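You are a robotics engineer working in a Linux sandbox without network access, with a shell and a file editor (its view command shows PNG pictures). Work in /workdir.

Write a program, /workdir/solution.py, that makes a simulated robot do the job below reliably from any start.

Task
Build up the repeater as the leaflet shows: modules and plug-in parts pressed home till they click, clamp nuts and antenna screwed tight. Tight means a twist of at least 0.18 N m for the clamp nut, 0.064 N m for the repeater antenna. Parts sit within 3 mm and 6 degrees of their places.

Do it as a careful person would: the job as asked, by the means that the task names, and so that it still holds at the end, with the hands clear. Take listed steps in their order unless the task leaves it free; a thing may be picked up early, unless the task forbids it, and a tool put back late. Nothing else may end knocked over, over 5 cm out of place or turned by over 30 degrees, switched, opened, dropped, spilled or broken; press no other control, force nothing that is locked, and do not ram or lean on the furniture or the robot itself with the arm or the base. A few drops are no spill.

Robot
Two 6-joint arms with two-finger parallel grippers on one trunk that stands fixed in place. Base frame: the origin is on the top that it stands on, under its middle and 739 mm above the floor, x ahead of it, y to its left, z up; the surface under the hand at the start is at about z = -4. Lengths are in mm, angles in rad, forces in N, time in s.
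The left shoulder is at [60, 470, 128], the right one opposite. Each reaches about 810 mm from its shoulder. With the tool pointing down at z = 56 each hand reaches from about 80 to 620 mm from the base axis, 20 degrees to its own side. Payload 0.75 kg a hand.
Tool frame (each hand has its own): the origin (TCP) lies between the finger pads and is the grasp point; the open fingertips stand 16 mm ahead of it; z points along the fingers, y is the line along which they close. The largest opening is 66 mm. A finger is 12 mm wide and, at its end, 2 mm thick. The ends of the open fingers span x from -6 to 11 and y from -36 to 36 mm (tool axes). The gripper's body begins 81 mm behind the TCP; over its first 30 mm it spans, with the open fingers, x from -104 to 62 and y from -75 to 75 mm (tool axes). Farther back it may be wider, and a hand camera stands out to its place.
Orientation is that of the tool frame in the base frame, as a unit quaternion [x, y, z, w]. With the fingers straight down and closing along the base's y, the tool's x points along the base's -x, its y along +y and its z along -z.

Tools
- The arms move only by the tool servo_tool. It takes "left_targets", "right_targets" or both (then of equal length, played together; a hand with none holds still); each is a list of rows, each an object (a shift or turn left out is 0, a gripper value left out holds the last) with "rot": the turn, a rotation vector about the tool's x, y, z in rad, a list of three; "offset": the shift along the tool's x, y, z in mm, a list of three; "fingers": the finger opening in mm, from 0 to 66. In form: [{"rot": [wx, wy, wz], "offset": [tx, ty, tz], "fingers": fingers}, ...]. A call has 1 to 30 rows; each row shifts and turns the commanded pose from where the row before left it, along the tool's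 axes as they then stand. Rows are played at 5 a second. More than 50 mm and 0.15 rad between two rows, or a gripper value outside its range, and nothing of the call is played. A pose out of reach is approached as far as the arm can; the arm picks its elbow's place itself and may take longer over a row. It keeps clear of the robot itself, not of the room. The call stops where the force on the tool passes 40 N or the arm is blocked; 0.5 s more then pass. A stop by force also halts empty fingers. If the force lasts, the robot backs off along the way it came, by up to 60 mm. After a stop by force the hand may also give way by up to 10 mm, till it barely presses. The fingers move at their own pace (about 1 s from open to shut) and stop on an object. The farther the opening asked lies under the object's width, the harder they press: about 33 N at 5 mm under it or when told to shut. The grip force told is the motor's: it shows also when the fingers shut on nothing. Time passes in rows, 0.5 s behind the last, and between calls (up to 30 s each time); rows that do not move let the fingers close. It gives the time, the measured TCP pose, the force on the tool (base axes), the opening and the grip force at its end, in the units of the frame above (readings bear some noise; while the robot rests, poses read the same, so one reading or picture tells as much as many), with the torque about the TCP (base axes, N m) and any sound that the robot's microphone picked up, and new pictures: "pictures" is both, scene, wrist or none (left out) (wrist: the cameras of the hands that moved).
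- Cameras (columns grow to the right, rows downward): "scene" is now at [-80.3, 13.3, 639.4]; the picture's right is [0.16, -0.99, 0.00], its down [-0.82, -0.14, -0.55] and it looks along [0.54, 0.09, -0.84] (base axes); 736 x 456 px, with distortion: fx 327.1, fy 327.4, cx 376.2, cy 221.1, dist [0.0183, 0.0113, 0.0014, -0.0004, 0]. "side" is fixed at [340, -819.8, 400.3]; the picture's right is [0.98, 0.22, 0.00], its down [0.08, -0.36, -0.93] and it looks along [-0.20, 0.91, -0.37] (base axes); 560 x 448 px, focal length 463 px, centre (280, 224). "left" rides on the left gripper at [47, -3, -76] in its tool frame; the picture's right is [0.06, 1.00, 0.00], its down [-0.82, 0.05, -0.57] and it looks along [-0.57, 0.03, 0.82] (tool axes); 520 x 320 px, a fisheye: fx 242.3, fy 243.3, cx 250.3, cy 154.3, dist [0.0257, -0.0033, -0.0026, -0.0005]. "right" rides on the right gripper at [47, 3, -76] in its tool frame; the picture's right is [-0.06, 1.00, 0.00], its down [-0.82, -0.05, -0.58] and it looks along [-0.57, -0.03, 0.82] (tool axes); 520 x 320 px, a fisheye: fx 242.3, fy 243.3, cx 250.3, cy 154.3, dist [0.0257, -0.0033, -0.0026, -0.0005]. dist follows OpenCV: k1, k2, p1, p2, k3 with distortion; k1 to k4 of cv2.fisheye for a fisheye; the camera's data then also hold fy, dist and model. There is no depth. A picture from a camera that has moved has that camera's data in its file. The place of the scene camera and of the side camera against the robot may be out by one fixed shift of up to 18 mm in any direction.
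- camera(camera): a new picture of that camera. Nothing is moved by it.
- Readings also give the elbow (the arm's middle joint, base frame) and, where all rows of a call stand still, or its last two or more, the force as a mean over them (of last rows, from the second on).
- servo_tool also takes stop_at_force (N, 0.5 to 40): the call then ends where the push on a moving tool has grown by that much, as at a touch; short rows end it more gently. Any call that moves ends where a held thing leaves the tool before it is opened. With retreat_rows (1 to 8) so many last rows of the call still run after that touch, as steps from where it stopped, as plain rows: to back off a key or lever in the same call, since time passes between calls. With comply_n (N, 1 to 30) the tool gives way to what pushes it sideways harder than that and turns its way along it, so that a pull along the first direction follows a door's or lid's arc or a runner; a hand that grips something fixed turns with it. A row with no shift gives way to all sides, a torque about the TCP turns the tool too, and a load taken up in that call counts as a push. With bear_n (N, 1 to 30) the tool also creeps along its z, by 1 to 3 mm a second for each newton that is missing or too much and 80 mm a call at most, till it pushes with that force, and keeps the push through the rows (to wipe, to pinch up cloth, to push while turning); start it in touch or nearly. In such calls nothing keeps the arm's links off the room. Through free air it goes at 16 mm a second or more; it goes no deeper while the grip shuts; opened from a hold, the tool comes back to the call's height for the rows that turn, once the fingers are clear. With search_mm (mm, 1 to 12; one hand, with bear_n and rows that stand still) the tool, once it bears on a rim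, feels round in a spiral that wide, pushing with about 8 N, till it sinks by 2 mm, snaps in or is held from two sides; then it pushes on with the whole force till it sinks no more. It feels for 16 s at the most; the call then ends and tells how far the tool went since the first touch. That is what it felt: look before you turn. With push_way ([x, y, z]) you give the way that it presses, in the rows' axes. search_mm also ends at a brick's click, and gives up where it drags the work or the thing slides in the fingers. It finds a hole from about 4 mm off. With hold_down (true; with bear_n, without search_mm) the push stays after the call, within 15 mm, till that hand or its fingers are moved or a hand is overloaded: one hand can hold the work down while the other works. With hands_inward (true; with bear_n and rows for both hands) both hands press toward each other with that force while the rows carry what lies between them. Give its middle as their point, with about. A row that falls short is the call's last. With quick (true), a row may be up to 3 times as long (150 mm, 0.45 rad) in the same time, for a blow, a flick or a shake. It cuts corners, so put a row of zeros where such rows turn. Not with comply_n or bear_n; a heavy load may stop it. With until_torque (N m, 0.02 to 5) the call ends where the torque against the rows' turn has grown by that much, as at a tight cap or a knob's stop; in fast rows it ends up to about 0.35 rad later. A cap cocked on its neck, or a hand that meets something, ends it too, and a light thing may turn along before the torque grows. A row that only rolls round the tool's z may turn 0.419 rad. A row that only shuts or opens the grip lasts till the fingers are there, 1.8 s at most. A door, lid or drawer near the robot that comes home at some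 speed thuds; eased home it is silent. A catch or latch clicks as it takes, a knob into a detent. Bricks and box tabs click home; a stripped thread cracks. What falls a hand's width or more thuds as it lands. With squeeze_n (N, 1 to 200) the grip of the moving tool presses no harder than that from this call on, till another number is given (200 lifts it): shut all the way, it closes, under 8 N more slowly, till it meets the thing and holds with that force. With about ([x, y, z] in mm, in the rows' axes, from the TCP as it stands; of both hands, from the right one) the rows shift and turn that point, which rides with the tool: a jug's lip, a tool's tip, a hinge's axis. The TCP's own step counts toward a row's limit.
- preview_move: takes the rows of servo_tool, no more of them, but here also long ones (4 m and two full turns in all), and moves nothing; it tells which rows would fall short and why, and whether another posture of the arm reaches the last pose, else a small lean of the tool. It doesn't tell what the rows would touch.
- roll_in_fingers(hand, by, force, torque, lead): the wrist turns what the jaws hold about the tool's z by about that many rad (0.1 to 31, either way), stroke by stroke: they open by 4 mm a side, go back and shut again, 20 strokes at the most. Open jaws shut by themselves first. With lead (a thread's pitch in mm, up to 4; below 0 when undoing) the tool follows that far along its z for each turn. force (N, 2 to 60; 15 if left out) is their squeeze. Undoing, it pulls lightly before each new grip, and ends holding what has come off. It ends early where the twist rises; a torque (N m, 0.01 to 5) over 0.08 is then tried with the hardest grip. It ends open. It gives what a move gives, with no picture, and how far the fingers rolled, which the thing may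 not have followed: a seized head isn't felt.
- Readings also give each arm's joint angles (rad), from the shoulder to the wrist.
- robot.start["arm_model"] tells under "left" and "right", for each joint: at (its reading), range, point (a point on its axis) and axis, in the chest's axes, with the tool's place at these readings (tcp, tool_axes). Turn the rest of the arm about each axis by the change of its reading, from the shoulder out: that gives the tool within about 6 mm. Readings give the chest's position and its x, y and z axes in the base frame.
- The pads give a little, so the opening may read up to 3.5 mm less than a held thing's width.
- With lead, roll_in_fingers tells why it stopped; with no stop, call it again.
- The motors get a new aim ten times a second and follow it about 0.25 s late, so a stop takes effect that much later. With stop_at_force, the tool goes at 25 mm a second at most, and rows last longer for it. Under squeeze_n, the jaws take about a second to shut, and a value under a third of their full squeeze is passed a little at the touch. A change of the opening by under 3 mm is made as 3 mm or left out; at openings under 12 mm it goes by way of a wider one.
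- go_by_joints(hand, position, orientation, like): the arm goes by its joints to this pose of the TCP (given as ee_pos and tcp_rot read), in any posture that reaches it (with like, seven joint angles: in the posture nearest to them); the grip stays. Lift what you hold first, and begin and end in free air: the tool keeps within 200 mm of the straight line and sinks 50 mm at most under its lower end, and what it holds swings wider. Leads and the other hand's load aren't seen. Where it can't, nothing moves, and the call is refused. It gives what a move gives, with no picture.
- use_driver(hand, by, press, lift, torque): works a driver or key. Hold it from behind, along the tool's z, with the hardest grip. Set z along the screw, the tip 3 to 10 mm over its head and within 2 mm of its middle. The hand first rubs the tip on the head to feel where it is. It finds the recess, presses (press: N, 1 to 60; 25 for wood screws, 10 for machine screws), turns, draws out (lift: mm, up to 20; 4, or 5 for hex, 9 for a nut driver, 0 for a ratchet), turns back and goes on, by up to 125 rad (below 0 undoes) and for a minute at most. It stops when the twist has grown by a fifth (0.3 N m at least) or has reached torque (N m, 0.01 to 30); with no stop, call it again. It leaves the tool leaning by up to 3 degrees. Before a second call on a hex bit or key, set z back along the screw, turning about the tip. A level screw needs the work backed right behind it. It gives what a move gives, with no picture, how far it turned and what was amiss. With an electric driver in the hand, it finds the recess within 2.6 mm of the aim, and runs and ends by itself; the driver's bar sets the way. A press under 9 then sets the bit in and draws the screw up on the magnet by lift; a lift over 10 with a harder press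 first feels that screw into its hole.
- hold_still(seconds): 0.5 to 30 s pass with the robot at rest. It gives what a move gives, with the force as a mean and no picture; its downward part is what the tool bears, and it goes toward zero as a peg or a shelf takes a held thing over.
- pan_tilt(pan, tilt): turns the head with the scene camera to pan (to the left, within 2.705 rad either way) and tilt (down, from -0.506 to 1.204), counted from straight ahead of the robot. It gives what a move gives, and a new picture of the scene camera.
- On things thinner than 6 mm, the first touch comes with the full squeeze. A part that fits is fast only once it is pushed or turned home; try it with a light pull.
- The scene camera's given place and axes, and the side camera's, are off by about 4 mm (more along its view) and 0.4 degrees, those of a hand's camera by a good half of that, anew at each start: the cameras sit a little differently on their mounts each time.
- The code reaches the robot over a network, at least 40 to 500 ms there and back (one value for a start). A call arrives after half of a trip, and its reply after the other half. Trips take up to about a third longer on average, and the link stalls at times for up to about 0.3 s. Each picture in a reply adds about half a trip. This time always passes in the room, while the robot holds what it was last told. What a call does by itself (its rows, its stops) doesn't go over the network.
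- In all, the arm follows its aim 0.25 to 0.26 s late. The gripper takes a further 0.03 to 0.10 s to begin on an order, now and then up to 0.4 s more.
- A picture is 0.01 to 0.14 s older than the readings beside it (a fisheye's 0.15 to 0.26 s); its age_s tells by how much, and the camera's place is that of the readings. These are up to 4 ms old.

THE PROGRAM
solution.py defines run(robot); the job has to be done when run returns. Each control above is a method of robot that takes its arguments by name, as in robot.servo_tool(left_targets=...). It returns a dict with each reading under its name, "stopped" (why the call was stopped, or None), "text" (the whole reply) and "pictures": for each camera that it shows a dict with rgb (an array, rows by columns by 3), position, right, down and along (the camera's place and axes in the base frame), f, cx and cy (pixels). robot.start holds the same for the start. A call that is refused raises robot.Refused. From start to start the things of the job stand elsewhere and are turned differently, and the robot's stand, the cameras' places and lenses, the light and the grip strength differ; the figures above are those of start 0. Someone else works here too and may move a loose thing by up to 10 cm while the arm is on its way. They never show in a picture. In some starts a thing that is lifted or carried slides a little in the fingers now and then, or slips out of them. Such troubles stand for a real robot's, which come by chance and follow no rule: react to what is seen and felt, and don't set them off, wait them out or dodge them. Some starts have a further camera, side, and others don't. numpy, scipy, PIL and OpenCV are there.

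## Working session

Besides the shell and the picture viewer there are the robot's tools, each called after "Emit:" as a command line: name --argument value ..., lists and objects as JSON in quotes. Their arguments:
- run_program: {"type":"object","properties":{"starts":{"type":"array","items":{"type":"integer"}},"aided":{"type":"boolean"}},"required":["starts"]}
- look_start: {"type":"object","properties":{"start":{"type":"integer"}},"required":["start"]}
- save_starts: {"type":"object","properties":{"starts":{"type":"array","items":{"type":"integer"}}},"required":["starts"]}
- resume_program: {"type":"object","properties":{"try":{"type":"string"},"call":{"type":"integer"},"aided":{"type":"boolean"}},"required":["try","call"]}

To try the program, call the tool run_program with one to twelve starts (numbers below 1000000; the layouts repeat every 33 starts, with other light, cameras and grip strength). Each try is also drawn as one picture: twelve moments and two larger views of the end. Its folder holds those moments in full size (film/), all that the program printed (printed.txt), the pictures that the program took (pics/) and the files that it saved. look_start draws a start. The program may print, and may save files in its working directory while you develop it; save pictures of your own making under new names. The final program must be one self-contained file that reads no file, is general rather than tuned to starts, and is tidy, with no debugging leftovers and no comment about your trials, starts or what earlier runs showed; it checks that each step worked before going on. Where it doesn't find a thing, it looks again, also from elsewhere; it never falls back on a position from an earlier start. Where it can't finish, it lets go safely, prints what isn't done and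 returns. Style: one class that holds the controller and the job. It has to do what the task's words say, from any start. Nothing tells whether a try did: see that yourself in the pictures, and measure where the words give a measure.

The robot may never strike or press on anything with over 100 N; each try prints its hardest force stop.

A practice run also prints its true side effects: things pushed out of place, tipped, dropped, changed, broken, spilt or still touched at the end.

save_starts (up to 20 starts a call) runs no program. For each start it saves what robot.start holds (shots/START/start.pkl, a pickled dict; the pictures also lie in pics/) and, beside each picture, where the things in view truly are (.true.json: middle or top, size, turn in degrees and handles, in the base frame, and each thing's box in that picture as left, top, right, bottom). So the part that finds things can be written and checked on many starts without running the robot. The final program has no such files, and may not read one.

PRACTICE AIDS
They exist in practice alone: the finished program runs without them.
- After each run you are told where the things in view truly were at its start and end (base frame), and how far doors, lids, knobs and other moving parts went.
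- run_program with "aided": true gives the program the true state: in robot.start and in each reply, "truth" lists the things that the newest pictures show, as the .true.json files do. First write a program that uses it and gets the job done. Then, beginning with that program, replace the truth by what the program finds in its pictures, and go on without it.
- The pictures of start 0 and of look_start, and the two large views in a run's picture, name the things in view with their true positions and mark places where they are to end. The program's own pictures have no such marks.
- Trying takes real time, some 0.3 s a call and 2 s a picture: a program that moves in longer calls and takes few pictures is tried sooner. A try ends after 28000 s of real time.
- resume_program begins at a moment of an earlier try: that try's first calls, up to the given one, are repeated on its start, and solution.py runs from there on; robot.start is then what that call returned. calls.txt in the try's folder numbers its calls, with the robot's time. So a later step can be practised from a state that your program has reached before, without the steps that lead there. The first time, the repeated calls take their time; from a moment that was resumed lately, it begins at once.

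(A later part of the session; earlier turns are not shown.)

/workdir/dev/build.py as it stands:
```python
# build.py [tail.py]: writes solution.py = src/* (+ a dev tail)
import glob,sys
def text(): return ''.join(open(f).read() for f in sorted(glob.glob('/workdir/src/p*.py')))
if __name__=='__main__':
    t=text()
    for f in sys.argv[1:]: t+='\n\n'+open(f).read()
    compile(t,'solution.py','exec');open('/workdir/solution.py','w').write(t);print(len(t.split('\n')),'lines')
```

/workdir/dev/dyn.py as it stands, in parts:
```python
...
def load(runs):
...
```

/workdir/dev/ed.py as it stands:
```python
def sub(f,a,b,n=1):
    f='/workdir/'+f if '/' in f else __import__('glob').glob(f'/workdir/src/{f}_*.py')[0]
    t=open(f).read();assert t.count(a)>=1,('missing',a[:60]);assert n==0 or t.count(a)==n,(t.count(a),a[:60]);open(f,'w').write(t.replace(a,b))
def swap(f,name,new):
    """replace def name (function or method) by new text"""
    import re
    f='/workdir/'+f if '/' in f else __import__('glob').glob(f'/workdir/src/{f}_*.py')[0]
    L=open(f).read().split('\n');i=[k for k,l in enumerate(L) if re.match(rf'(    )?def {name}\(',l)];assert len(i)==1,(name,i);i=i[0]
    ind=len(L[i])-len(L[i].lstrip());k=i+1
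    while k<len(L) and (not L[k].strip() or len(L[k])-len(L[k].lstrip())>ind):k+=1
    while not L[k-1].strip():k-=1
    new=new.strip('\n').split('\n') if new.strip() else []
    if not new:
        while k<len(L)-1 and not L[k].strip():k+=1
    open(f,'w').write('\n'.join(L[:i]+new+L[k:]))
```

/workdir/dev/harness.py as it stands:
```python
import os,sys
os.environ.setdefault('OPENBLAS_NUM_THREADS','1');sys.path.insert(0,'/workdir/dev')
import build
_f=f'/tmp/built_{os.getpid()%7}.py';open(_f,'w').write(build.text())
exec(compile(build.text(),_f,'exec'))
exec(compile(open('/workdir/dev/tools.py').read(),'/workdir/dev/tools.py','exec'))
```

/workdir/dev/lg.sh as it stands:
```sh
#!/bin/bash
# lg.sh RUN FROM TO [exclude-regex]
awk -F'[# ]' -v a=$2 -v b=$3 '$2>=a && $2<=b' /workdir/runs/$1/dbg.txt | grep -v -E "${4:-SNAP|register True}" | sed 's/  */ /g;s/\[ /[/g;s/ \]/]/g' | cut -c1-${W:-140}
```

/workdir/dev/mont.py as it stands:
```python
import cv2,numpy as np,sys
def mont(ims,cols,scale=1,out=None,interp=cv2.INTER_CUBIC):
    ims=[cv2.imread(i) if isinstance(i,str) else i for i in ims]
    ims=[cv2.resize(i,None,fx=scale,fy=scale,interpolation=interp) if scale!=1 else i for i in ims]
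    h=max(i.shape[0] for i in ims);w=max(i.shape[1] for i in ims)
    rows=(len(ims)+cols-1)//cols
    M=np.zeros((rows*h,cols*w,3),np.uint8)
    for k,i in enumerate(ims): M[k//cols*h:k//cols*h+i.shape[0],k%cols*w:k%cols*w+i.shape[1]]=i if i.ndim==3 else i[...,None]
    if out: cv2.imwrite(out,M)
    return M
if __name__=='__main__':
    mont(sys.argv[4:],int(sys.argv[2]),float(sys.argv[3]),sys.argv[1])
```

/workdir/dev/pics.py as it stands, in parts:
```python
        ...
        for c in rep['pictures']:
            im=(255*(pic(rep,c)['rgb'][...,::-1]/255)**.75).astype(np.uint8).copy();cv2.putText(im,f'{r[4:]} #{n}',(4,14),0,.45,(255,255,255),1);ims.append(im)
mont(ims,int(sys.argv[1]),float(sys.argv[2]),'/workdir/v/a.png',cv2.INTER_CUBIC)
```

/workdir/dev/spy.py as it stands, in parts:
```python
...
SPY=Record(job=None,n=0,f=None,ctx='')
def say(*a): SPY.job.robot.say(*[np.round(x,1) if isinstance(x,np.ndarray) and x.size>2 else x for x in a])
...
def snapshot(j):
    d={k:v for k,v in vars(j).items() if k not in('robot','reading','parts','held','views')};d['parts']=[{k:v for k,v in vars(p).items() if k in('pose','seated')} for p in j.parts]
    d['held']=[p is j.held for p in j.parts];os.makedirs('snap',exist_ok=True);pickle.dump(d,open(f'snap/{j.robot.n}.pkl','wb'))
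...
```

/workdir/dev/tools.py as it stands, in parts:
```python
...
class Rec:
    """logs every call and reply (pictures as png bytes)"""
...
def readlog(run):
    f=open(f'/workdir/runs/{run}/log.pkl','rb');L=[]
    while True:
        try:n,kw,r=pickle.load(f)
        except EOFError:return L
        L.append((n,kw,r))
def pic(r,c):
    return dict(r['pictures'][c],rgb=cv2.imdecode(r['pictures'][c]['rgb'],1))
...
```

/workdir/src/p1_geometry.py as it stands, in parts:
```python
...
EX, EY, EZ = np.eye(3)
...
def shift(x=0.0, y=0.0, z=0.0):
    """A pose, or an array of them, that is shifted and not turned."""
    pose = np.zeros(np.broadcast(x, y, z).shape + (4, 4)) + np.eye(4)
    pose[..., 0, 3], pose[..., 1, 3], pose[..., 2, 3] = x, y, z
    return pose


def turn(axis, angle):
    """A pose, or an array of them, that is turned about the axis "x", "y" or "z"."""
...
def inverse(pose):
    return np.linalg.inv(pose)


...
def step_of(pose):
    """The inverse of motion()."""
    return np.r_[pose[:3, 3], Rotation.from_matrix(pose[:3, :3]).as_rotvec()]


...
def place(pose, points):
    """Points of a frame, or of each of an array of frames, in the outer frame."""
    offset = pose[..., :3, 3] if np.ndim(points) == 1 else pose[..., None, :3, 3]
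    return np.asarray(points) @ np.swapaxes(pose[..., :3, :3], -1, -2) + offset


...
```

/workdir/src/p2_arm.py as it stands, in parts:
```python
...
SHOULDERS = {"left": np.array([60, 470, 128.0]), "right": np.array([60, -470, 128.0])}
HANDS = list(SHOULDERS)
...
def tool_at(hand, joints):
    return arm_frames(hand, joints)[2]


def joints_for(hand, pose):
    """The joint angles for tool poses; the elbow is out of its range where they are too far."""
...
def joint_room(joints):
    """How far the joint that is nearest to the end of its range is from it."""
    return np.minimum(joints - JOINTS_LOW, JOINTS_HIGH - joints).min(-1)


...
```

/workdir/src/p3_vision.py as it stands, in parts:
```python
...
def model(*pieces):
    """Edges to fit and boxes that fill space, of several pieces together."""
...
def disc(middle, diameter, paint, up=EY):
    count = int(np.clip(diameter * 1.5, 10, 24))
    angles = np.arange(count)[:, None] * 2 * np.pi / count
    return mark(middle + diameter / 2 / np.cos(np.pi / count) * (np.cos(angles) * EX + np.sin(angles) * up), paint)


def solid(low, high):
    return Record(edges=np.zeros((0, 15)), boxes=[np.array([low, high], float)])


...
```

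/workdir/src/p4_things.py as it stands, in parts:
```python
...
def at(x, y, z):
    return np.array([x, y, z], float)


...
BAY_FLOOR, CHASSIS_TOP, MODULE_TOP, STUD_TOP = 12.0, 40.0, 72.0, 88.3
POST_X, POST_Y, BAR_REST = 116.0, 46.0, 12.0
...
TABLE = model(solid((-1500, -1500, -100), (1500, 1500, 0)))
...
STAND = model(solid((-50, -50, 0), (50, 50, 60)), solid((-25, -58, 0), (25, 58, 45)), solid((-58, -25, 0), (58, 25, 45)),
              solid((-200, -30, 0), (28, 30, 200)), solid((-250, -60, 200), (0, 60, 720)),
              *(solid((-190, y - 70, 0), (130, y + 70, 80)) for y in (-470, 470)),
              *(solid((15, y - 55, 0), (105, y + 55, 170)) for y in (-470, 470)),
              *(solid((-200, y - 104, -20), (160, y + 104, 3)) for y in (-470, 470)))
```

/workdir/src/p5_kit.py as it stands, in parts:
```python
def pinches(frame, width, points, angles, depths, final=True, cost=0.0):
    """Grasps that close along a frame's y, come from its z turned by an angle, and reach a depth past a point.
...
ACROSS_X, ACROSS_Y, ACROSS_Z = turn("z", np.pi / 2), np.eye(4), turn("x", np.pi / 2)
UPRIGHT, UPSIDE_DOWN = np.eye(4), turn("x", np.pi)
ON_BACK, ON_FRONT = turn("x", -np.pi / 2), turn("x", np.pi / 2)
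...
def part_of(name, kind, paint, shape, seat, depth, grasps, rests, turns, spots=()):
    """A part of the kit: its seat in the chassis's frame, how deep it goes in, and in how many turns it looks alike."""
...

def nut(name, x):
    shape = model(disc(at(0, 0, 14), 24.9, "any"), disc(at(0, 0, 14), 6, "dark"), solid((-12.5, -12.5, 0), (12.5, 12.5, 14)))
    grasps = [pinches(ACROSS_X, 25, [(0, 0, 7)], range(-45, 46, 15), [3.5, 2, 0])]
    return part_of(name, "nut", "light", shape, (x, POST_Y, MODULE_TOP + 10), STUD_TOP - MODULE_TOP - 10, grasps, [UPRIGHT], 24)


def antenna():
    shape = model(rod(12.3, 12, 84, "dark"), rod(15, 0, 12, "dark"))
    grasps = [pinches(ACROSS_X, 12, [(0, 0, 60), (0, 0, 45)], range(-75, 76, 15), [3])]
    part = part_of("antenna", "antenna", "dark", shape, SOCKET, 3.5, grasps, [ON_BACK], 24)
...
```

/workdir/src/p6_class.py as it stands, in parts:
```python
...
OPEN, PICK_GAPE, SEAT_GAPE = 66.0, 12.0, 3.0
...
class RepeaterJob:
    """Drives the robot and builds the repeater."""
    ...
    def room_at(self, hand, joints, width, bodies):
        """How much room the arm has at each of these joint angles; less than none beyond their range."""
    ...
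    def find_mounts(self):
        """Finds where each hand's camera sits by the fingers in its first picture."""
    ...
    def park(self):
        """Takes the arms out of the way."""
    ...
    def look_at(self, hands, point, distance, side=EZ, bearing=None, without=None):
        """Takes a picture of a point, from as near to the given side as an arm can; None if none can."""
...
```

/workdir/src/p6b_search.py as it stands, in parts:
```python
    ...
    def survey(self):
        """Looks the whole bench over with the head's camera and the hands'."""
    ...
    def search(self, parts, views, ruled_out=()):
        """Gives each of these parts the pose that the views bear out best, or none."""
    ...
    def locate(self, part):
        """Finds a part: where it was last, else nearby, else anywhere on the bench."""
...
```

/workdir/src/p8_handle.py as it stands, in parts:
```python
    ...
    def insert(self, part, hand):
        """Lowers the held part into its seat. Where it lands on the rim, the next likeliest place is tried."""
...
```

View /workdir/v/a.png

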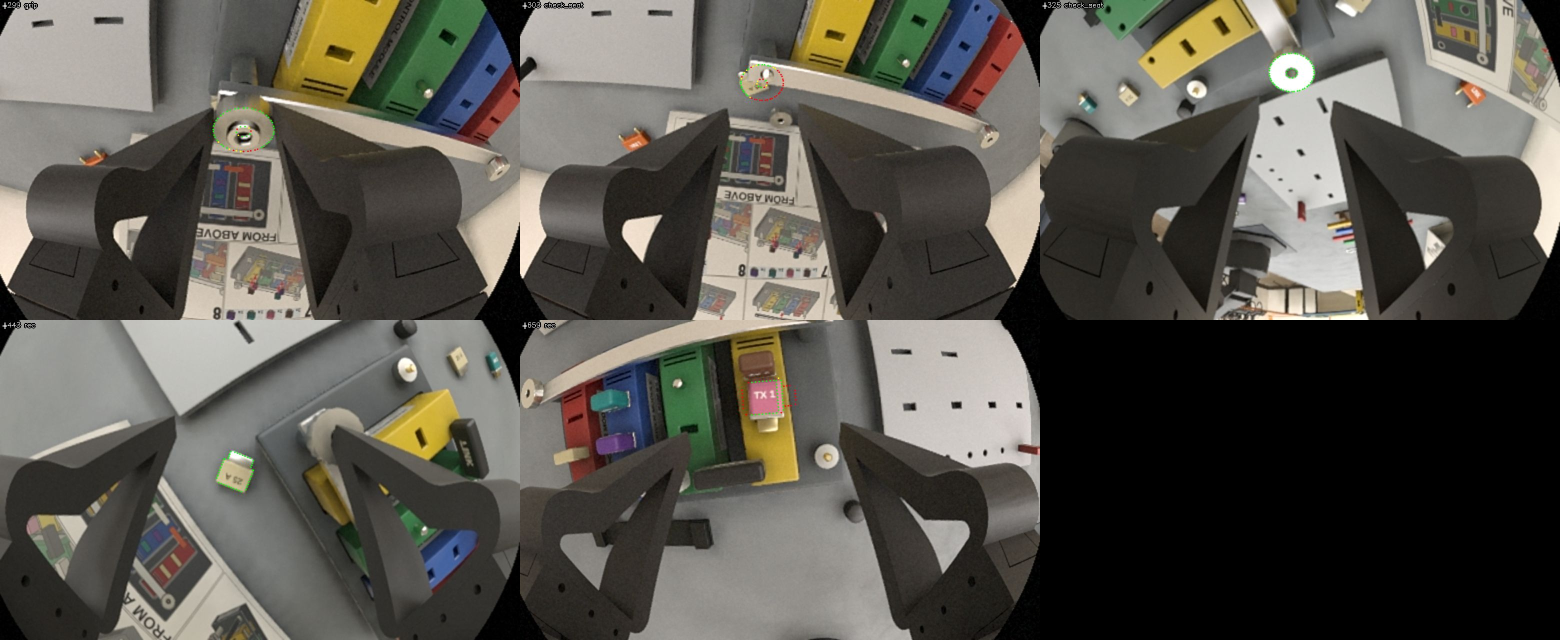

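View /workdir/start0/pics/000_scene.png

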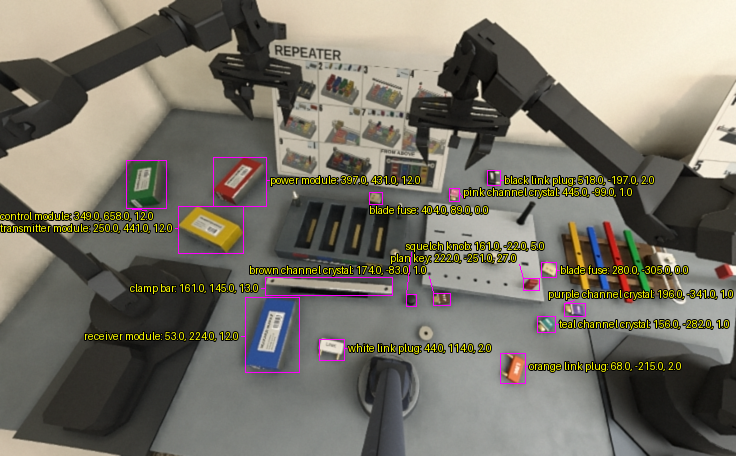

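```bash
cd /workdir && cat dev/tools.py | head -70; ls runs/017_start108; du -sh runs; df -h /workdir | tail -1
```

```text
# dev helpers; needs the names of the solution in the same namespace
import pickle,json,time,sys,os,traceback
sys.path.insert(0,'/workdir/dev')
from mont import mont
np.set_printoptions(precision=2,suppress=True,linewidth=200)
U=np.array([1,1,1,57.3,57.3,57.3])
def loadpic(path):
    d=json.load(open(path.replace('.png','.json'))); d['rgb']=cv2.imread(path)[...,::-1].copy(); return d
def draw(sights,sc=2,crop=None,gamma=.75,text=None):
    v=sights[0].view;im=(255*(np.clip(v.rgb[...,::-1],0,255)/255)**gamma).astype(np.uint8)
    im=cv2.resize(im,None,fx=sc,fy=sc,interpolation=cv2.INTER_CUBIC);allp=[]
    for s in sights:
        l=outline(s)
        if not len(l.pixels):continue
        g,c=find_edges(v,l,np.full(len(l.pixels),2.5));allp.append(l.pixels)
        for p,gg,cc in zip(l.pixels,g,c):
            q=((p+.5)*sc-.5)*4
            cv2.circle(im,(int(q[0]),int(q[1])),4,(0,255,0) if cc>.5 and abs(gg)<1.2 else (0,255,255) if cc>.5 else (0,0,255),-1,cv2.LINE_AA,2)
    if crop:
        c=(allp[0].mean(0)*sc).astype(int) if allp else np.array(im.shape[1::-1])//2
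        w,h=(crop,crop) if np.isscalar(crop) else crop
        x=int(np.clip(c[0]-w//2,0,max(im.shape[1]-w,0)));y=int(np.clip(c[1]-h//2,0,max(im.shape[0]-h,0)));im=im[y:y+h,x:x+w].copy()
    if text: cv2.putText(im,text,(4,14),0,.45,(0,0,0),3);cv2.putText(im,text,(4,14),0,.45,(255,255,255),1)
    return im
def truth(s):
    return json.load(open(f'/workdir/shots/{s}/pics/000_scene.true.json'))['things']
class Rec:
    """logs every call and reply (pictures as png bytes)"""
    def __init__(s,robot):
        s.r=robot;s.start=robot.start;s.Refused=robot.Refused;s.f=open('log.pkl','wb');s.n=0;s.last=robot.start;s.put('start',{},robot.start)
        s.out=open('dbg.txt','w');s.truth=robot.start.get('truth')
    def say(s,*a):
        print(f"#{s.n} {s.last['time_s']:.0f}",*a,file=s.out,flush=True)
    def put(s,name,kw,r):
        r=dict(r);r['pictures']={c:dict(p,rgb=cv2.imencode('.png',np.asarray(p['rgb'],np.uint8))[1]) for c,p in (r.get('pictures') or {}).items()}
        pickle.dump((name,kw,r),s.f);s.f.flush()
    def __getattr__(s,name):
        def f(**kw):
            try:r=getattr(s.r,name)(**kw)
            except s.r.Refused as e:
                s.say('REFUSED',name,e);s.put(name,kw,{'refused':str(e)});raise
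            s.n+=1;s.last=r if 'time_s' in r else s.last;s.put(name,kw,r)
            if r.get('pictures'):s.truth=r.get('truth')
            ex=[l for l in r['text'].split('\n') if l.strip() and not l.startswith(('time_s','left_','right_','chest','head pan','left joints allow','right joints allow','stops so far'))]
            if ex or r['stopped']:s.say(f"   {name}:",str(r['stopped'])[:60],'|',' / '.join(ex)[:500])
            return r
        return f
def readlog(run):
    f=open(f'/workdir/runs/{run}/log.pkl','rb');L=[]
    while True:
        try:n,kw,r=pickle.load(f)
        except EOFError:return L
        L.append((n,kw,r))
def pic(r,c):
    return dict(r['pictures'][c],rgb=cv2.imdecode(r['pictures'][c]['rgb'],1))
def slim(v):
    return dict(vars(v),rgb=cv2.imencode('.png',np.clip(v.rgb+.5,0,255).astype(np.uint8))[1],clear=cv2.imencode('.png',v.clear.astype(np.uint8))[1],soft=None,slopes={})
def fat(d):
    v=Record(**{'lenient':False,**d})
    if v.rgb.ndim<3:v.rgb=cv2.imdecode(v.rgb,1);v.clear=cv2.imdecode(v.clear,0)>0
    v.clear=v.clear.copy();v.rgb=v.rgb.astype(np.float32);v.soft=cv2.GaussianBlur(v.rgb,(0,0),.7);v.slopes={};return v
def readspy(run):
    f=open(f'/workdir/runs/{run}/spy.pkl','rb');L=[]
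    while True:
        try:L.append(pickle.load(f))
        except EOFError:return L
calls.txt
dbg.txt
film
film.png
log.pkl
ov
pics
printed.txt
snap
solution.py
spy.pkl
1.6G	runs
/dev/vda        252G  3.5G   78G   5% /
```

```bash
cd /workdir && W=170 dev/lg.sh 017_start107 283 330; cat dev/mont.py; ls runs/017_start107/ov | awk -F_ '$1>=215 && $1<=330' | tr '\n' ' '
```

```text
#283 759 fingers 37 -> 36.7 off [1.8 2.9 -0.2] moved [-1.6 -2.1 -0.1]
#284 760 stroke 0.6 0.00 False 0.58 [1.8 2.9 -0.2] [2.4 0. 0.1] 0.17 24.9 32.5
#285 763 check_seat 0.83/44 [-0.7 0. 0.7 0.3 0.7 -0.]
#285 763 DONE left clamp nut
#285 763 BEGIN right clamp nut
#289 780 inspect right clamp nut right 0.73 True [331. 169. 6.] [-0. -0. 1.]
#289 780 PLAN right clamp nut right w25 c0.7 g0.6 -15>-15 seat
#290 786 pick 0.88/39 [0.2 2.2 -1.4 0.2 0. 0.9]
#293 791 fingers 0 -> 24.9 off [0.1 -0.8 -0.7] moved [-0.3 0.3 -0.7]
#294 793 grip 0.85/51 [-0.3 0.8 -0.3 0.3 0.1 -0.]
#295 798 grip 0.85/51 [-0.2 0.7 -0.2 0.2 0.1 -0.]
#296 801 grip 0.84/51 [-0.2 0.8 -0.3 0.3 0.1 -0.]
#299 806 SLID 0.71/51 [-0.3 0.9 -0.6 0.1 0. -0.]
#299 806 miss [-0.2 -0.2 2.1 -0.2 -0.1 0.2] [1.3 1.2 -0.7]
#302 811 fingers 30 -> 29.7 off [-0.3 0.1 0.1] moved [-0.2 0.7 0.4]
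#303 814 check_seat 0.30/39 [2.8 -1.3 -2.7 0.8 0.8 -0.]
#303 814 MISHAP it does not stand in its seat
#305 819 inspect right clamp nut right 0.30 True [108. 47. 46.] [-0. 0. 1.]
#307 828 SEARCH right clamp nut [79. 144. 7.] 0.27 0.24 0.73 0.80*
#311 849 inspect right clamp nut left 0.76 True [80. 145. 8.] [-0. -0. 1.]
#311 849 neighbour orange link 0.00/29
#311 849 SEARCH orange link None 0.08
#311 849 PLAN right clamp nut left w25 c1.0 g0.3 -15>-15 seat
#312 856 pick 0.81/42 [-0.1 1.3 0.5 0.1 -0. -0.8]
#315 862 fingers 0 -> 24.6 off [1. -0.4 2.1] moved [0. -0.1 -1.2]
#316 864 grip 0.88/54 [0.5 -0.5 -0.5 0. -0.3 -0.]
#317 870 grip 0.89/55 [-0.1 -0.1 0.4 -0.4 -0.7 0.]
#318 872 grip 0.86/54 [-0. -0.1 0.2 -0.2 -0.6 0.]
#321 877 grip 0.89/55 [-1.3 0.6 -1.1 -0.2 -0.7 0.]
#321 877 miss [-0.2 -0.3 7. -0.1 -0.2 -0.2] [6.3 -7.2 11.3]
#324 882 fingers 29 -> 29.4 off [-0.1 -0.1 0.2] moved [-0.1 -0.1 -0.]
#325 885 check_seat 0.95/41 [-0.6 0.3 1.1 -0.2 -0.1 0.]
#325 885 MISHAP it does not stand in its seat
#327 890 inspect right clamp nut left 0.77 True [116. 46. 97.] [-0. -0. 1.]
#327 890 PLAN right clamp nut left w25 c0.1 g0.0 -15>-15 seat
#328 895 pick 0.94/39 [-0.6 0.9 -0.8 0.3 -0.2 -0.6]
import cv2,numpy as np,sys
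def mont(ims,cols,scale=1,out=None,interp=cv2.INTER_CUBIC):
    ims=[cv2.imread(i) if isinstance(i,str) else i for i in ims]
    ims=[cv2.resize(i,None,fx=scale,fy=scale,interpolation=interp) if scale!=1 else i for i in ims]
    h=max(i.shape[0] for i in ims);w=max(i.shape[1] for i in ims)
    rows=(len(ims)+cols-1)//cols
    M=np.zeros((rows*h,cols*w,3),np.uint8)
    for k,i in enumerate(ims): M[k//cols*h:k//cols*h+i.shape[0],k%cols*w:k%cols*w+i.shape[1]]=i if i.ndim==3 else i[...,None]
    if out: cv2.imwrite(out,M)
    return M
if __name__=='__main__':
    mont(sys.argv[4:],int(sys.argv[2]),float(sys.argv[3]),sys.argv[1])
0285_check_seat.jpg 0289_rec.jpg 0290_pick.jpg 0294_grip.jpg 0295_grip.jpg 0296_grip.jpg 0299_grip.jpg 0303_check_seat.jpg 0305_rec.jpg 0311_rec.jpg 0312_pick.jpg 0316_grip.jpg 0317_grip.jpg 0318_grip.jpg 0321_grip.jpg 0325_check_seat.jpg 0327_rec.jpg 0328_pick.jpg 
```

```bash
cd /workdir && cat > dev/zoom.py <<'EOF'
# zoom.py cols scale cx,cy,w,h RUN:n,n -> v/a.png  (crops of the pictures in the replies of these calls)
from harness import *
ims=[];cx,cy,w,h=map(int,sys.argv[3].split(','))
for a in sys.argv[4:]:
    r,ns=a.split(':');L=readlog(r)
    for n in ns.split(','):
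        rep=L[int(n)][2]
        for c in rep['pictures']:
            im=(255*(pic(rep,c)['rgb'][...,::-1]/255)**.8).astype(np.uint8)[max(cy-h//2,0):cy+h//2,max(cx-w//2,0):cx+w//2]
            im=cv2.resize(im,None,fx=float(sys.argv[2]),fy=float(sys.argv[2]),interpolation=cv2.INTER_CUBIC);cv2.putText(im,f'{r[4:]} #{n}',(4,14),0,.45,(255,255,255),1);ims.append(im)
mont(ims,int(sys.argv[1]),1,'/workdir/v/a.png')
EOF
python dev/zoom.py 4 3 250,110,120,120 017_start107:290,294,296,299,303,312,316,321
```

```text
(no output)
```

View /workdir/v/a.png

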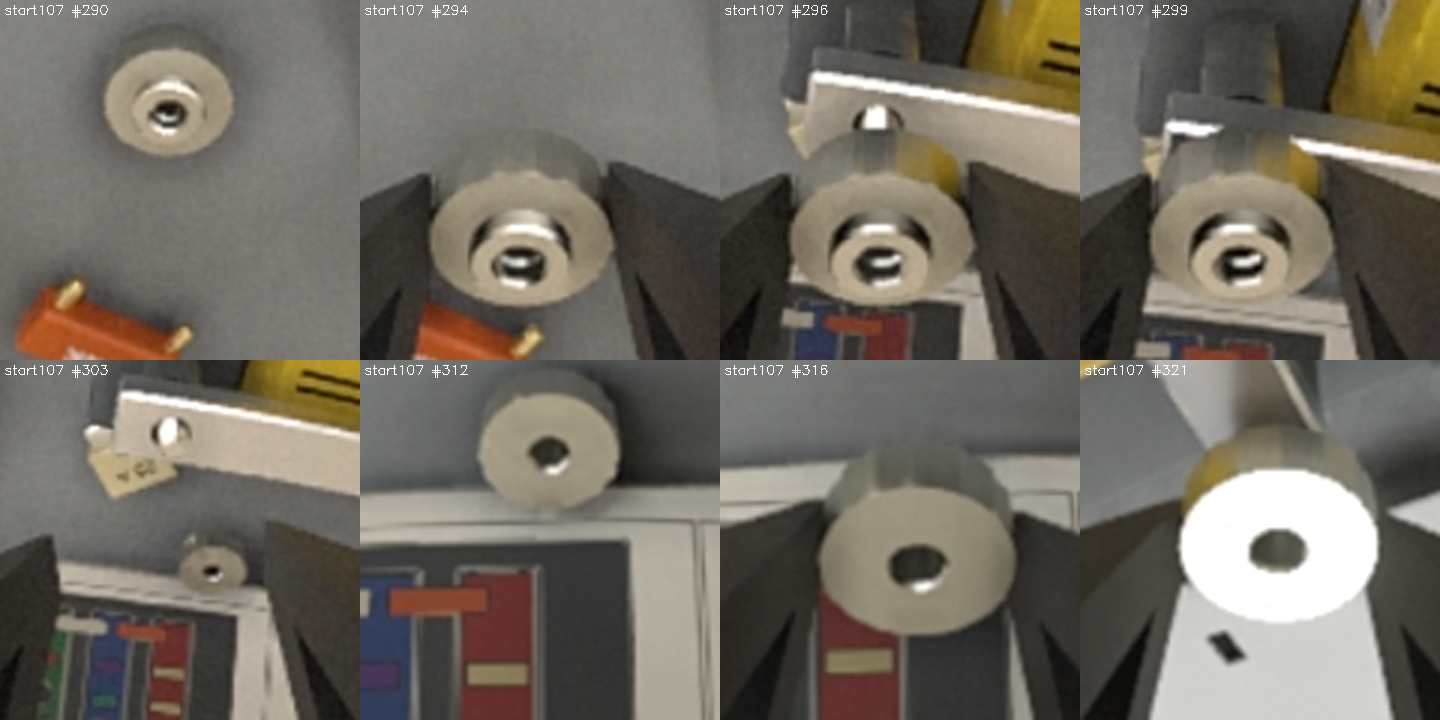

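```bash
cd /workdir
cat > dev/sum.py <<'EOF'
# sum.py regex RUN... : per part summary
import sys,re
for run in sys.argv[2:]:
    cur=None
    for l in open(f'/workdir/runs/{run}/dbg.txt'):
        m=re.match(r'#(\d+) (\d+) (.*)',l)
        if not m:continue
        n,t,s=int(m[1]),int(m[2]),m[3].strip();nums=lambda:[float(x) for x in re.findall(r'-?\d+\.?\d*',s)]
        if s.startswith('BEGIN'):cur=[f'{run[9:]}#{n} {s[6:]}:'];t0=t;name=s[6:]
        elif cur is None:continue
        elif s.startswith('PLAN'):cur.append('P'+re.search(r' (l|r)(eft|ight) w',s)[1]+re.search(r'w\d+',s)[0]+re.search(r' -?\d+>-?\d+',s)[0])
        elif s.startswith('miss'):v=nums();cur.append(f'({v[0]:.1f},{v[1]:.1f} h{v[2]:.1f} f{v[8]:.0f})')
        elif s.startswith('SLID'):v=nums();cur.append(f'SLID{sum(x*x for x in v[2:5])**.5:.0f}/{sum(x*x for x in v[5:8])**.5:.0f}')
        elif s.startswith('press'):v=nums();cur.append(f'p{v[0]:.0f}:{v[3]:.0f}')
        elif 'heard' in s:cur.append('<'+re.search(r'heard: *(\w+)',s)[1]+'>')
        elif s.startswith('MISHAP'):cur.append('!'+s[7:][-38:])
        elif s.startswith('stroke'):v=nums();cur.append(f's{v[1]:.2f}{"T" if "True" in s else "F"}'.replace('0.','.') if v[1] else '')
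        elif s.startswith(('DONE','GAVE')):
            if re.search(sys.argv[1],name):print(' '.join(filter(None,cur)),f'{t-t0}s',s[:4]*(s[0]=='G'))
            cur=None
EOF
python dev/sum.py 'fuse|key|knob' 017_start{102,107,108}; python dev/sum.py 'module|bar' 017_start{99,100,101,102,107,108}
```

```text
102#493 rear fuse: Prw26 -0>0 Plw26 -45>45 (0.6,0.1 h6.4 f13) SLID1/4 (1.0,-0.1 h5.6 f16) (0.6,0.7 h5.4 f12) (0.7,0.1 h4.4 f9) p5:8 p11:8 p17:7 p23:4 <snap> p29:-0 114s 
102#546 front fuse: Prw26 -45>-45 SLID3/4 Plw26 -45>45 (0.6,0.5 h6.4 f15) SLID3/2 (0.4,0.3 h5.2 f13) (0.5,0.7 h3.6 f11) p5:7 p11:7 p17:6 p23:5 <snap> p29:-0 119s 
102#739 squelch knob: Prw20 -15>-15 (0.2,1.4 h7.6 f16) (0.8,1.4 h7.6 f8) (1.0,1.5 h7.7 f15) (0.2,0.7 h7.9 f14) (1.4,-0.7 h8.3 f11) SLID1/0 (-0.5,1.9 h1.7 f3) p5:2 p11:2 <snap> p17:1 84s 
102#786 plan key: Prw18 -14>-15 (-0.3,1.0 h5.0 f11) (-0.3,1.2 h3.8 f16) !it does not stand in its seat Plw18 -0>0 !it is not where it was Plw18 1>0 !it is not where it was 77s GAVE
107#442 rear fuse: !no grasp leads to its place !no grasp leads to its place !no grasp leads to its place 23s GAVE
107#452 front fuse: Plw26 -0>0 Plw26 -45>45 (-0.5,0.2 h5.6 f16) (0.1,-0.2 h6.0 f13) (0.1,0.7 h5.3 f16) (1.1,-2.0 h8.0 f20) SLID3/4 (0.3,0.9 h4.7 f12) p5:5 p11:5 p17:2 <snap> p23:-1 120s 
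107#669 squelch knob: Plw20 0>0 SLID1/3 (0.1,-0.2 h9.2 f16) SLID3/2 (-0.3,1.5 h1.4 f5) p5:1 p11:1 p17:1 <snap> p23:0 92s 
107#702 plan key: Prw9 -30>-30 (-1.2,0.1 h5.2 f13) (-0.8,0.3 h4.3 f10) p5:4 p11:4 <snap> p17:-1 87s 
108#468 rear fuse: Prw26 8>8 Plw26 -45>45 (-0.6,0.5 h5.3 f12) SLID1/4 (0.2,0.2 h3.8 f9) p5:7 p11:6 p17:6 p23:4 <snap> p29:0 100s 
108#510 front fuse: Prw26 -0>0 Plw26 -45>45 (0.2,0.7 h4.7 f10) SLID1/3 (-0.3,0.5 h3.5 f10) p5:6 p11:6 p17:3 <snap> p23:-0 115s 
108#694 squelch knob: Prw20 -7>-7 (-0.1,-0.6 h7.4 f11) (-0.3,0.9 h-0.7 f2) p5:1 p11:1 p17:0 <snap> p23:-1 60s 
108#721 plan key: Prw18 -7>-7 (-0.5,-0.2 h5.1 f16) (-1.1,0.0 h5.5 f15) SLID2/4 (-0.1,-0.0 h3.4 f6) p5:4 p11:4 p17:3 p23:2 <snap> p29:-1 69s 
99#20 power module: Plw60 20>-70 Plw32 -40>50 SLID1/1 SLID2/3 (-0.3,0.1 h21.3 f2) p5:10 p11:9 p17:3 <snap> p23:-0 110s 
99#58 receiver module: Plw60 -40>50 SLID10/1 Plw32 50>-40 (-0.4,0.8 h21.7 f2) p5:13 p11:11 p17:8 <snap> p23:1 100s 
99#95 control module: Plw60 20>-70 Plw32 50>-40 SLID1/2 (0.4,1.4 h24.5 f7) (0.5,1.1 h24.7 f7) (0.5,-0.3 h21.7 f1) p5:11 p11:10 p17:8 <snap> p23:0 114s 
99#143 transmitter module: Plw60 -40>50 SLID1/0 Plw32 50>-40 (1.0,0.1 h20.1 f1) p5:10 p11:9 <snap> p17:0 98s 
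99#181 clamp bar: Plw16 0>0 !commanded pose is now the measured one !no grasp leads to its place !no grasp leads to its place 29s GAVE
100#19 power module: Plw60 -40>50 Plw32 50>-40 (0.1,0.1 h20.9 f1) p5:12 p11:10 p17:4 <snap> p23:2 110s 
100#55 receiver module: Plw60 40>-50 Plw32 50>-40 (-0.2,0.3 h21.0 f1) p5:11 p11:10 p17:7 <snap> p23:1 107s 
100#92 control module: Plw60 -20>70 Plw32 50>-40 SLID0/1 (-0.3,0.7 h21.3 f2) p5:10 p11:10 p17:5 <snap> p23:1 121s 
100#132 transmitter module: Plw60 -40>50 !the fingers did not close on it Plw60 -40>50 !the fingers did not close on it Plw60 -40>50 !the fingers did not close on it 131s GAVE
101#19 power module: Plw60 40>-50 Plw32 50>-40 (-0.2,-0.2 h21.5 f0) p5:10 p11:10 <snap> p17:2 219s 
101#75 receiver module: Plw60 30>-60 Plw32 50>-40 (-0.1,-0.0 h24.6 f4) (0.4,2.3 h24.0 f6) (0.4,-0.0 h24.1 f4) !it does not stand in its seat Plw32 10>0 !commanded pose is now the measured one p5:14 p11:14 p17:14 p23:13 p29:13 !it does not click 161s GAVE
102#19 power module: Plw60 30>-60 Plw32 60>-30 (0.5,0.8 h25.5 f9) (0.2,-0.7 h22.3 f2) p5:12 p11:11 p17:7 <snap> p23:0 117s 
102#63 receiver module: Plw60 -20>70 Plw32 50>-40 (-0.2,0.5 h21.9 f3) p5:10 p11:10 <snap> p17:1 86s 
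102#97 control module: Plw60 -0>0 Plw60 -40>50 Plw32 50>-40 (0.0,0.5 h21.3 f2) p5:10 p11:10 p17:5 <snap> p23:-0 127s 
102#145 transmitter module: Plw60 20>-70 Plw32 50>-40 (0.2,-0.0 h20.8 f1) p5:10 p11:10 <snap> p17:0 93s 
102#181 clamp bar: Plw16 0>0 SLID1/0 (-1.0,-0.0 h7.8 f3) 38s 
107#19 power module: Plw32 -1>0 (0.4,0.1 h21.4 f1) p5:10 p11:10 p17:5 <snap> p23:1 66s 
107#42 receiver module: Plw60 -40>50 Plw32 50>-40 SLID30/7 (-0.2,-0.5 h20.5 f2) p5:12 p11:11 p17:6 <snap> p23:1 101s 
107#78 control module: Plw60 -20>70 Plw32 -50>40 (0.1,-1.4 h21.9 f2) p5:12 p11:10 <snap> p17:2 114s 
107#116 transmitter module: Plw60 -20>70 Plw32 50>-40 SLID5/1 (0.6,0.5 h21.8 f2) p5:10 p11:9 <snap> p17:1 106s 
107#153 clamp bar: Plw16 -0>0 (0.7,-1.2 h10.6 f3) 43s 
108#19 power module: Plw60 20>-70 Plw32 50>-40 (0.1,0.7 h24.7 f6) (-0.5,-0.6 h21.5 f2) p5:11 p11:10 <snap> p17:2 111s 
108#59 receiver module: Plw32 0>0 (0.0,0.5 h22.1 f4) p5:12 p11:10 p17:6 <snap> p23:1 56s 
108#82 control module: Plw60 -40>50 Plw32 50>-40 (-0.3,-0.3 h22.8 f2) p5:14 p11:14 p17:11 p23:9 p29:3 <snap> !commanded pose is now the measured one 116s 
108#125 transmitter module: Plw60 20>-70 Plw32 50>-40 (-0.1,0.0 h21.0 f1) p5:10 p11:9 <snap> p17:1 118s 
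108#166 clamp bar: Plw16 -10>-10 (0.8,-0.7 h10.0 f3) 52s 
```

```bash
cd /workdir && python dev/sum.py 'link|crystal' 017_start{102,107,108}; python dev/sum.py 'nut|antenna' 017_start{102,107,108}
```

```text
102#420 orange link: Prw12 -30>-30 SLID1/1 (0.4,0.3 h2.6 f4) p5:1 p11:1 <snap> p17:-0 64s 
102#445 white link: Prw44 -30>60 (0.1,0.6 h1.1 f6) p5:2 p11:2 p17:1 <snap> p23:0 64s 
102#469 black link: Plw44 -30>60 SLID1/1 (-0.4,1.3 h0.9 f4) p5:2 p11:2 p17:1 <snap> p23:0 59s 
102#597 teal crystal: Prw20 -0>0 Prw20 -38>52 (0.3,0.3 h1.8 f6) p5:1 p11:1 <snap> p17:-0 99s 
102#635 purple crystal: Prw32 30>30 Prw20 -45>45 SLID0/0 (-0.1,0.5 h2.3 f10) p5:2 p11:1 <snap> p17:0 104s 
102#674 brown crystal: Prw20 0>0 Prw20 -38>52 SLID3/3 (-0.2,0.1 h5.7 f9) (-0.4,-0.1 h5.2 f9) SLID0/0 (-1.7,3.8 h11.1 f15) (0.0,-0.3 h5.4 f6) p5:3 p11:1 <snap> p17:0 108s 
102#724 pink crystal: Prw20 -37>52 !it is not where it was Prw20 -37>52 !it is not where it was Prw20 -37>52 !it is not where it was 50s GAVE
107#333 orange link: Prw44 -30>-30 Plw44 -23>68 (-0.4,0.8 h2.8 f4) p5:2 <snap> p11:1 108s 
107#370 white link: Prw44 -0>0 Plw44 -30>60 (-0.5,0.3 h2.9 f4) p5:2 p11:2 <snap> p17:1 104s 
107#405 black link: Prw44 -0>0 Prw44 -38>52 (0.1,1.1 h3.7 f6) p5:2 p11:2 <snap> p17:0 107s 
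107#506 teal crystal: Plw20 -15>-15 SLID2/1 Plw20 -38>52 SLID1/2 (0.8,-0.3 h8.0 f15) (-0.4,1.1 h2.1 f8) p5:2 p11:1 <snap> p17:0 97s 
107#544 purple crystal: Prw20 -0>0 Plw20 -45>45 (-0.2,0.4 h1.5 f10) p5:2 p11:2 <snap> p17:0 94s 
107#578 brown crystal: Prw20 -0>0 Prw20 -38>52 SLID1/0 (-0.2,-0.1 h3.3 f8) p5:2 p11:2 <snap> p17:1 103s 
107#614 pink crystal: Plw20 -0>0 !commanded pose is now the measured one Prw20 -45>45 SLID8/18 (0.7,-0.1 h2.5 f8) p5:7 p11:0 p17:-14 !it does not click Plw32 0>0 !the fingers did not close on it 164s GAVE
108#397 orange link: Prw44 -30>60 SLID1/1 (0.4,0.7 h1.1 f5) p5:1 p11:1 <snap> p17:-0 74s 
108#423 white link: Prw44 -30>60 (0.1,0.3 h3.2 f5) p5:1 p11:1 p17:1 <snap> p23:-0 68s 
108#448 black link: Prw44 -30>60 SLID1/1 (0.1,1.2 h1.0 f4) p5:1 p11:1 <snap> p17:-0 49s 
108#554 teal crystal: Prw20 22>23 Plw20 -38>52 (-0.2,0.3 h1.5 f6) p5:2 p11:1 p17:1 <snap> p23:0 100s 
108#592 purple crystal: Prw20 -37>52 (0.2,-0.2 h2.8 f6) p5:2 <snap> p11:0 78s 
108#617 brown crystal: Prw32 30>30 Prw20 -38>52 SLID2/1 (-0.1,0.2 h2.4 f7) p5:0 p11:0 p17:0 <snap> p23:-1 100s 
108#655 pink crystal: Prw20 -0>0 Plw20 -45>45 (0.1,0.5 h2.9 f9) p5:0 p11:0 <snap> p17:-1 110s 
102#197 left clamp nut: Prw25 0>0 SLID1/1 Plw25 0>0 SLID0/1 (-0.1,0.3 h5.8 f12) s.11F s.11F s.11F s.11F s.11F s.11F s.11F s.11T s.19T s.22T s.27T s.32T 224s 
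102#313 right clamp nut: Prw25 0>0 (-0.1,-0.1 h6.5 f14) s.11F s.11F s.11F s.11F s.11F s.11F s.11F s.11T s.19F s.19T s.22T s.27T s.32T 186s 
102#816 antenna: Prw12 -9>-15 SLID3/8 (0.3,1.2 h5.4 f14) s.04F s.04F s.04F s.04T s.07T s.08T s.10T s.12T 139s 
107#169 left clamp nut: Prw25 -0>0 Plw25 0>0 SLID0/1 (0.2,-0.1 h5.9 f12) s.11F s.11F s.11F s.11F s.11F s.11F s.11F s.11T s.19T s.22T s.27T s.32T 253s 
107#285 right clamp nut: Prw25 -15>-15 SLID1/0 (-0.2,-0.2 h2.1 f-1) !it does not stand in its seat Plw25 -15>-15 (-0.2,-0.3 h7.0 f11) !it does not stand in its seat Plw25 -15>-15 !commanded pose is now the measured one 139s GAVE
107#733 antenna: Prw12 -15>-15 (-0.1,0.2 h3.5 f3) s.04F s.04F s.04F s.04T s.07T s.08T s.10T s.12T 175s 
108#184 left clamp nut: Prw25 45>45 (-0.1,1.0 h5.6 f5) s.11F s.11F s.11F s.11F s.11F s.11F s.11F s.11T s.19T s.22T s.27T s.32T 217s 
108#289 right clamp nut: Prw25 0>0 (-0.5,0.2 h6.1 f12) s.11F s.11F s.11F s.11F s.11F s.11F s.11F s.11T s.19F s.19T s.22T s.27T s.32F 212s 
108#754 antenna: Prw12 -15>-15 (0.2,0.5 h4.1 f13) s.04F s.04F s.04F s.04T s.07T s.08T s.10T s.12T 141s 
```

```bash
cd /workdir && W=200 dev/lg.sh 017_start108 108 126; echo; W=200 dev/lg.sh 017_start101 95 140; echo; W=260 dev/lg.sh 017_start99 181 200
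```

```text
#110 331 grip 0.71/135 [-0.1 -1.1 0.8 -0.2 -0.2 0.]
#110 331 miss [-0.3 -0.3 22.8 -0. -0.1 -0.2] [0.9 -2.4 2.2]
#113 336 fingers 36 -> 36.5 off [0.3 0.1 -0.5] moved [-0.3 0.2 -0.3]
#114 339 check_seat 0.89/137 [-0.1 -0. -0.2 0.1 0.2 0.]
#117 348 press left 5 [0.8 0.2 14.5] [-4.7 7. -3.4]
#118 350 press left 11 [1. 0.8 13.8] [-3. 2.7 3.3]
#119 351 press left 17 [0.7 1.3 11.] [-0.4 0.4 8.8]
#120 353 press left 23 [0.2 1.1 9.1] [6.9 -11.8 19.4]
#121 354 press left 29 [-0.3 2.1 2.7] [-3.3 5.3 17.7]
#122 356 servo_tool: stopped in row 6 (left hand): the force on the tool passed i | heard: snap / stopped in row 6 (left hand): the force on the tool passed its limit at 46 N (the readings are from af
#122 356 MISHAP stopped in row 6 (left hand): the force on the tool passed its limit at 46 N (the readings are from after the stop); the commanded pose is now the measured one
#124 359 fingers 5 -> 6.1 off [-0.1 0.3 1.1] moved [0.6 -0.5 1.8]
#125 361 DONE control module
#125 361 BEGIN transmitter module

#95 370 grip 0.79/138 [-0.2 -1. 1. -0.4 -0. -0.2]
#97 379 grip 0.77/138 [-0.1 -1. 1.1 -0.4 -0.1 -0.1]
#98 382 grip 0.78/138 [-0.2 -1. 1.1 -0.4 -0.1 0.]
#101 388 grip 0.79/138 [-0.2 -1. 1. -0.4 -0.1 0.]
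#101 388 miss [-0.1 -0. 24.6 0.2 -0.1 -0.1] [1.2 -3. 4.1]
#106 397 grip 0.79/137 [-0.2 -0.9 1. 0.2 0. 0.2]
#106 397 miss [0.4 2.3 24. 0.8 -0.1 0.2] [-1.4 -2.6 5.5]
#111 406 grip 0.81/138 [-0.2 -1.1 1.1 -0.4 0. 0.2]
#111 406 miss [0.4 -0. 24.1 -0.3 -0.1 0.1] [1.6 -3.7 4.4]
#114 413 fingers 37 -> 36.9 off [-0. 0.1 0.2] moved [-0.1 -0. -0.]
#115 416 check_seat 0.46/173 [0. 0.1 2.6 -1.4 0.4 -0.2]
#115 416 MISHAP it does not stand in its seat
#117 422 inspect receiver module left 0.94 False [-27. 2. 55.] [-0. -0.2 1.]
#118 428 inspect receiver module left 0.83 True [-27. 2. 56.] [-0. -0.2 1.]
#118 428 PLAN receiver module left w32 c0.0 g0.0 10>0 seat
#119 434 pick 0.89/105 [-0.2 0.5 0.2 0.5 -0.1 -0.2]
#122 440 fingers 0 -> 31.9 off [0.4 -0. 0.1] moved [-0.5 -0.1 -0.6]
#123 442 servo_tool: stopped in row 6 (left hand): the held thing left the tool; | stopped in row 6 (left hand): the held thing left the tool; the commanded pose is now the measured one
#123 442 MISHAP stopped in row 6 (left hand): the held thing left the tool; the commanded pose is now the measured one
#126 448 inspect receiver module left 0.65 False [-26. 4. 51.] [-0. -0.1 1.]
#129 456 press left 5 [-1. -0.5 13.5] [0.7 -2.1 10.1]
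#130 458 press left 11 [-1. -0.4 13.5] [-2.8 4.8 10.]
#131 460 press left 17 [-1. -0.4 13.5] [0.2 -0.3 20.3]
#132 462 press left 23 [-1. -0.5 13.4] [-1.4 3.2 25.]
#133 464 press left 29 [-0.9 -0.5 13.4] [-6. 11.4 30.7]
#134 465 MISHAP it does not click
#134 465 GAVE UP receiver module

#181 498 DONE transmitter module
#181 498 BEGIN clamp bar
#182 502 inspect clamp bar left 0.97 True [-6. -126. 17.] [0. 0. 1.]
#182 502 PLAN clamp bar left w16 c0.0 g0.0 0>0 seat
#183 506 pick 0.96/32 [-0.8 -0.3 0.4 -0. -0. 0.1]
#186 511 fingers 0 -> 15.1 off [-0.3 0.3 1.] moved [0.1 0.2 -0.4]
#187 513 grip 0.87/33 [0.5 -0.6 -0.8 0.1 -0.4 -0.1]
#188 516 servo_tool: stopped in row 10 (left hand): the held thing left the tool; | stopped in row 10 (left hand): the held thing left the tool; the commanded pose is now the measured one
#188 516 MISHAP stopped in row 10 (left hand): the held thing left the tool; the commanded pose is now the measured one
#191 521 inspect clamp bar left 0.23 True [17. -50. 77.] [-0. -0. 1.]
#191 521 SEARCH clamp bar [13. -92. 5.] 0.97*
#192 525 inspect clamp bar left 0.97 True [13. -91. 4.] [-0. 0. 1.]
#192 525 MISHAP no grasp leads to its place
#194 527 inspect clamp bar left 0.97 True [13. -91. 4.] [-0. 0. 1.]
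#194 527 MISHAP no grasp leads to its place
#194 527 GAVE UP clamp bar
```

```bash
cd /workdir && cat > dev/x3.py <<'EOF'
RESUME=None
def previews(j,count):
    rng=np.random.default_rng(int(os.getcwd().split('start')[-1]));out=[]
    for hand in HANDS:
        n=0
        while n<count:
            r,a=rng.uniform(90,340),rng.uniform(-2.2,2.2);p=SHOULDERS[hand]*(1,1,0)+(r*np.cos(a),r*np.sin(a),rng.choice([25,25,60,120,220]))
            if n%4==3:p=at(rng.uniform(-20,220),rng.uniform(-220,220),rng.choice([25,60,120,220]))
            T=shift(*p)@turn('z',rng.uniform(0,6.3))@turn('y',np.pi+rng.uniform(-1.1,1.1));q=joints_for(hand,T)
            if joint_room(q)<-.1 or j.room_at(hand,q,OPEN,[(STAND,np.eye(4)),(TABLE,np.eye(4))])<0:continue
            n+=1;last=j.aims[hand];rows=[];path=np.linspace(joints_for(hand,last),q,13)[1:]
            for g in path:
                P=tool_at(hand,g);s=step_of(inverse(last)@P);rows.append({'offset':s[:3].tolist(),'rot':s[3:].tolist()});last=P
            try:t=j.robot.r.preview_move(**{hand+'_targets':rows})['text']
            except j.robot.Refused as e:t='REFUSED '+str(e)
            out.append((hand,path,t))
    pickle.dump(out,open('prev.pkl','wb'))
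def run(robot):
    robot=Rec(robot);j=SPY.job=RepeaterJob(robot)
    j.find_mounts();j.search(j.parts,j.survey())
    for p in j.parts:
        say('BEGIN',p.name)
        try:j.locate(p)
        except RuntimeError as e:print(p.name,e);continue
        if p.kind=='knob':
            for a in (0,2.1,4.2):
                try:j.look_at(HANDS,place(p.pose,p.middle),115,at(np.cos(a),np.sin(a),.9),without=p);say('KNOBVIEW')
                except RuntimeError as e:print(e)
    snapshot(j);j.park();previews(j,40)
EOF
python - <<'EOF'
import sys;sys.path.insert(0,'/workdir/dev')
from ed import *
swap('p5','nut','''
def nut(name, x):
    shape = model(disc(at(0, 0, 14), 24.9, "any"), disc(at(0, 0, 14), 6, "dark"), disc(at(0, 0, 4), 24.9, "any", -EY),
                  disc(at(0, 0, 0), 13, "any", -EY), disc(at(0, 0, 0), 6, "dark", -EY),
                  solid((-12.5, -12.5, 4), (12.5, 12.5, 14)), solid((-6, -6, 0), (6, 6, 4)))
    grasps = [pinches(ACROSS_X, 25, [(0, 0, 9)], np.arange(-180, 180, 7.5), [3.5, 2, 0])]
    return part_of(name, "nut", "light", shape, (x, POST_Y, MODULE_TOP + 10), STUD_TOP - MODULE_TOP - 10, grasps,
                   [UPRIGHT, UPSIDE_DOWN, ON_BACK], 24)
''')
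EOF
python dev/build.py dev/spy.py dev/x3.py; cat shots/28/pics/000_scene.true.json | python -c "
import json,sys
for t in json.load(sys.stdin)['things']:
    if 'knob' in t['name'] or 'anten' in t['name']:print(t)"; python - <<'EOF'
import json
for s in range(33):
    T={}
    import glob
    for f in glob.glob(f'/workdir/shots/{s}/pics/*.true.json'):
        for t in json.load(open(f))['things']:T[t['name']]=t
    print(s,[ (round(t['tilt']),round(t['centre'][2])) for n,t in T.items() if 'knob' in n],end='; ')
EOF
```

```text
1794 lines
{'name': 'squelch knob', 'centre': [319.0, -392.0, 4.0], 'size': [20.0, 20.0, 18.0], 'yaw': -4.0, 'tilt': 88, 'foot_top_z': [-10.0, 18.0], 'box': [600, 219, 614, 230]}
0 [(0, 5)]; 1 [(0, 0)]; 2 [(0, 6)]; 3 [(0, 0)]; 4 [(0, 0)]; 5 [(0, 4)]; 6 [(0, 26)]; 7 [(0, 3)]; 8 [(0, 4)]; 9 [(0, 2)]; 10 [(0, 3)]; 11 [(0, 5)]; 12 [(0, 5)]; 13 [(0, 2)]; 14 [(0, 21)]; 15 [(0, 26)]; 16 [(0, 6)]; 17 [(0, 3)]; 18 [(0, 20)]; 19 [(0, 0)]; 20 [(0, 5)]; 21 [(0, 7)]; 22 [(0, 22)]; 23 [(0, 2)]; 24 [(0, 6)]; 25 [(0, 8)]; 26 [(0, 6)]; 27 [(0, 8)]; 28 [(88, 4)]; 29 [(0, 27)]; 30 [(0, 0)]; 31 [(0, 0)]; 32 [(0, 7)]; 
```

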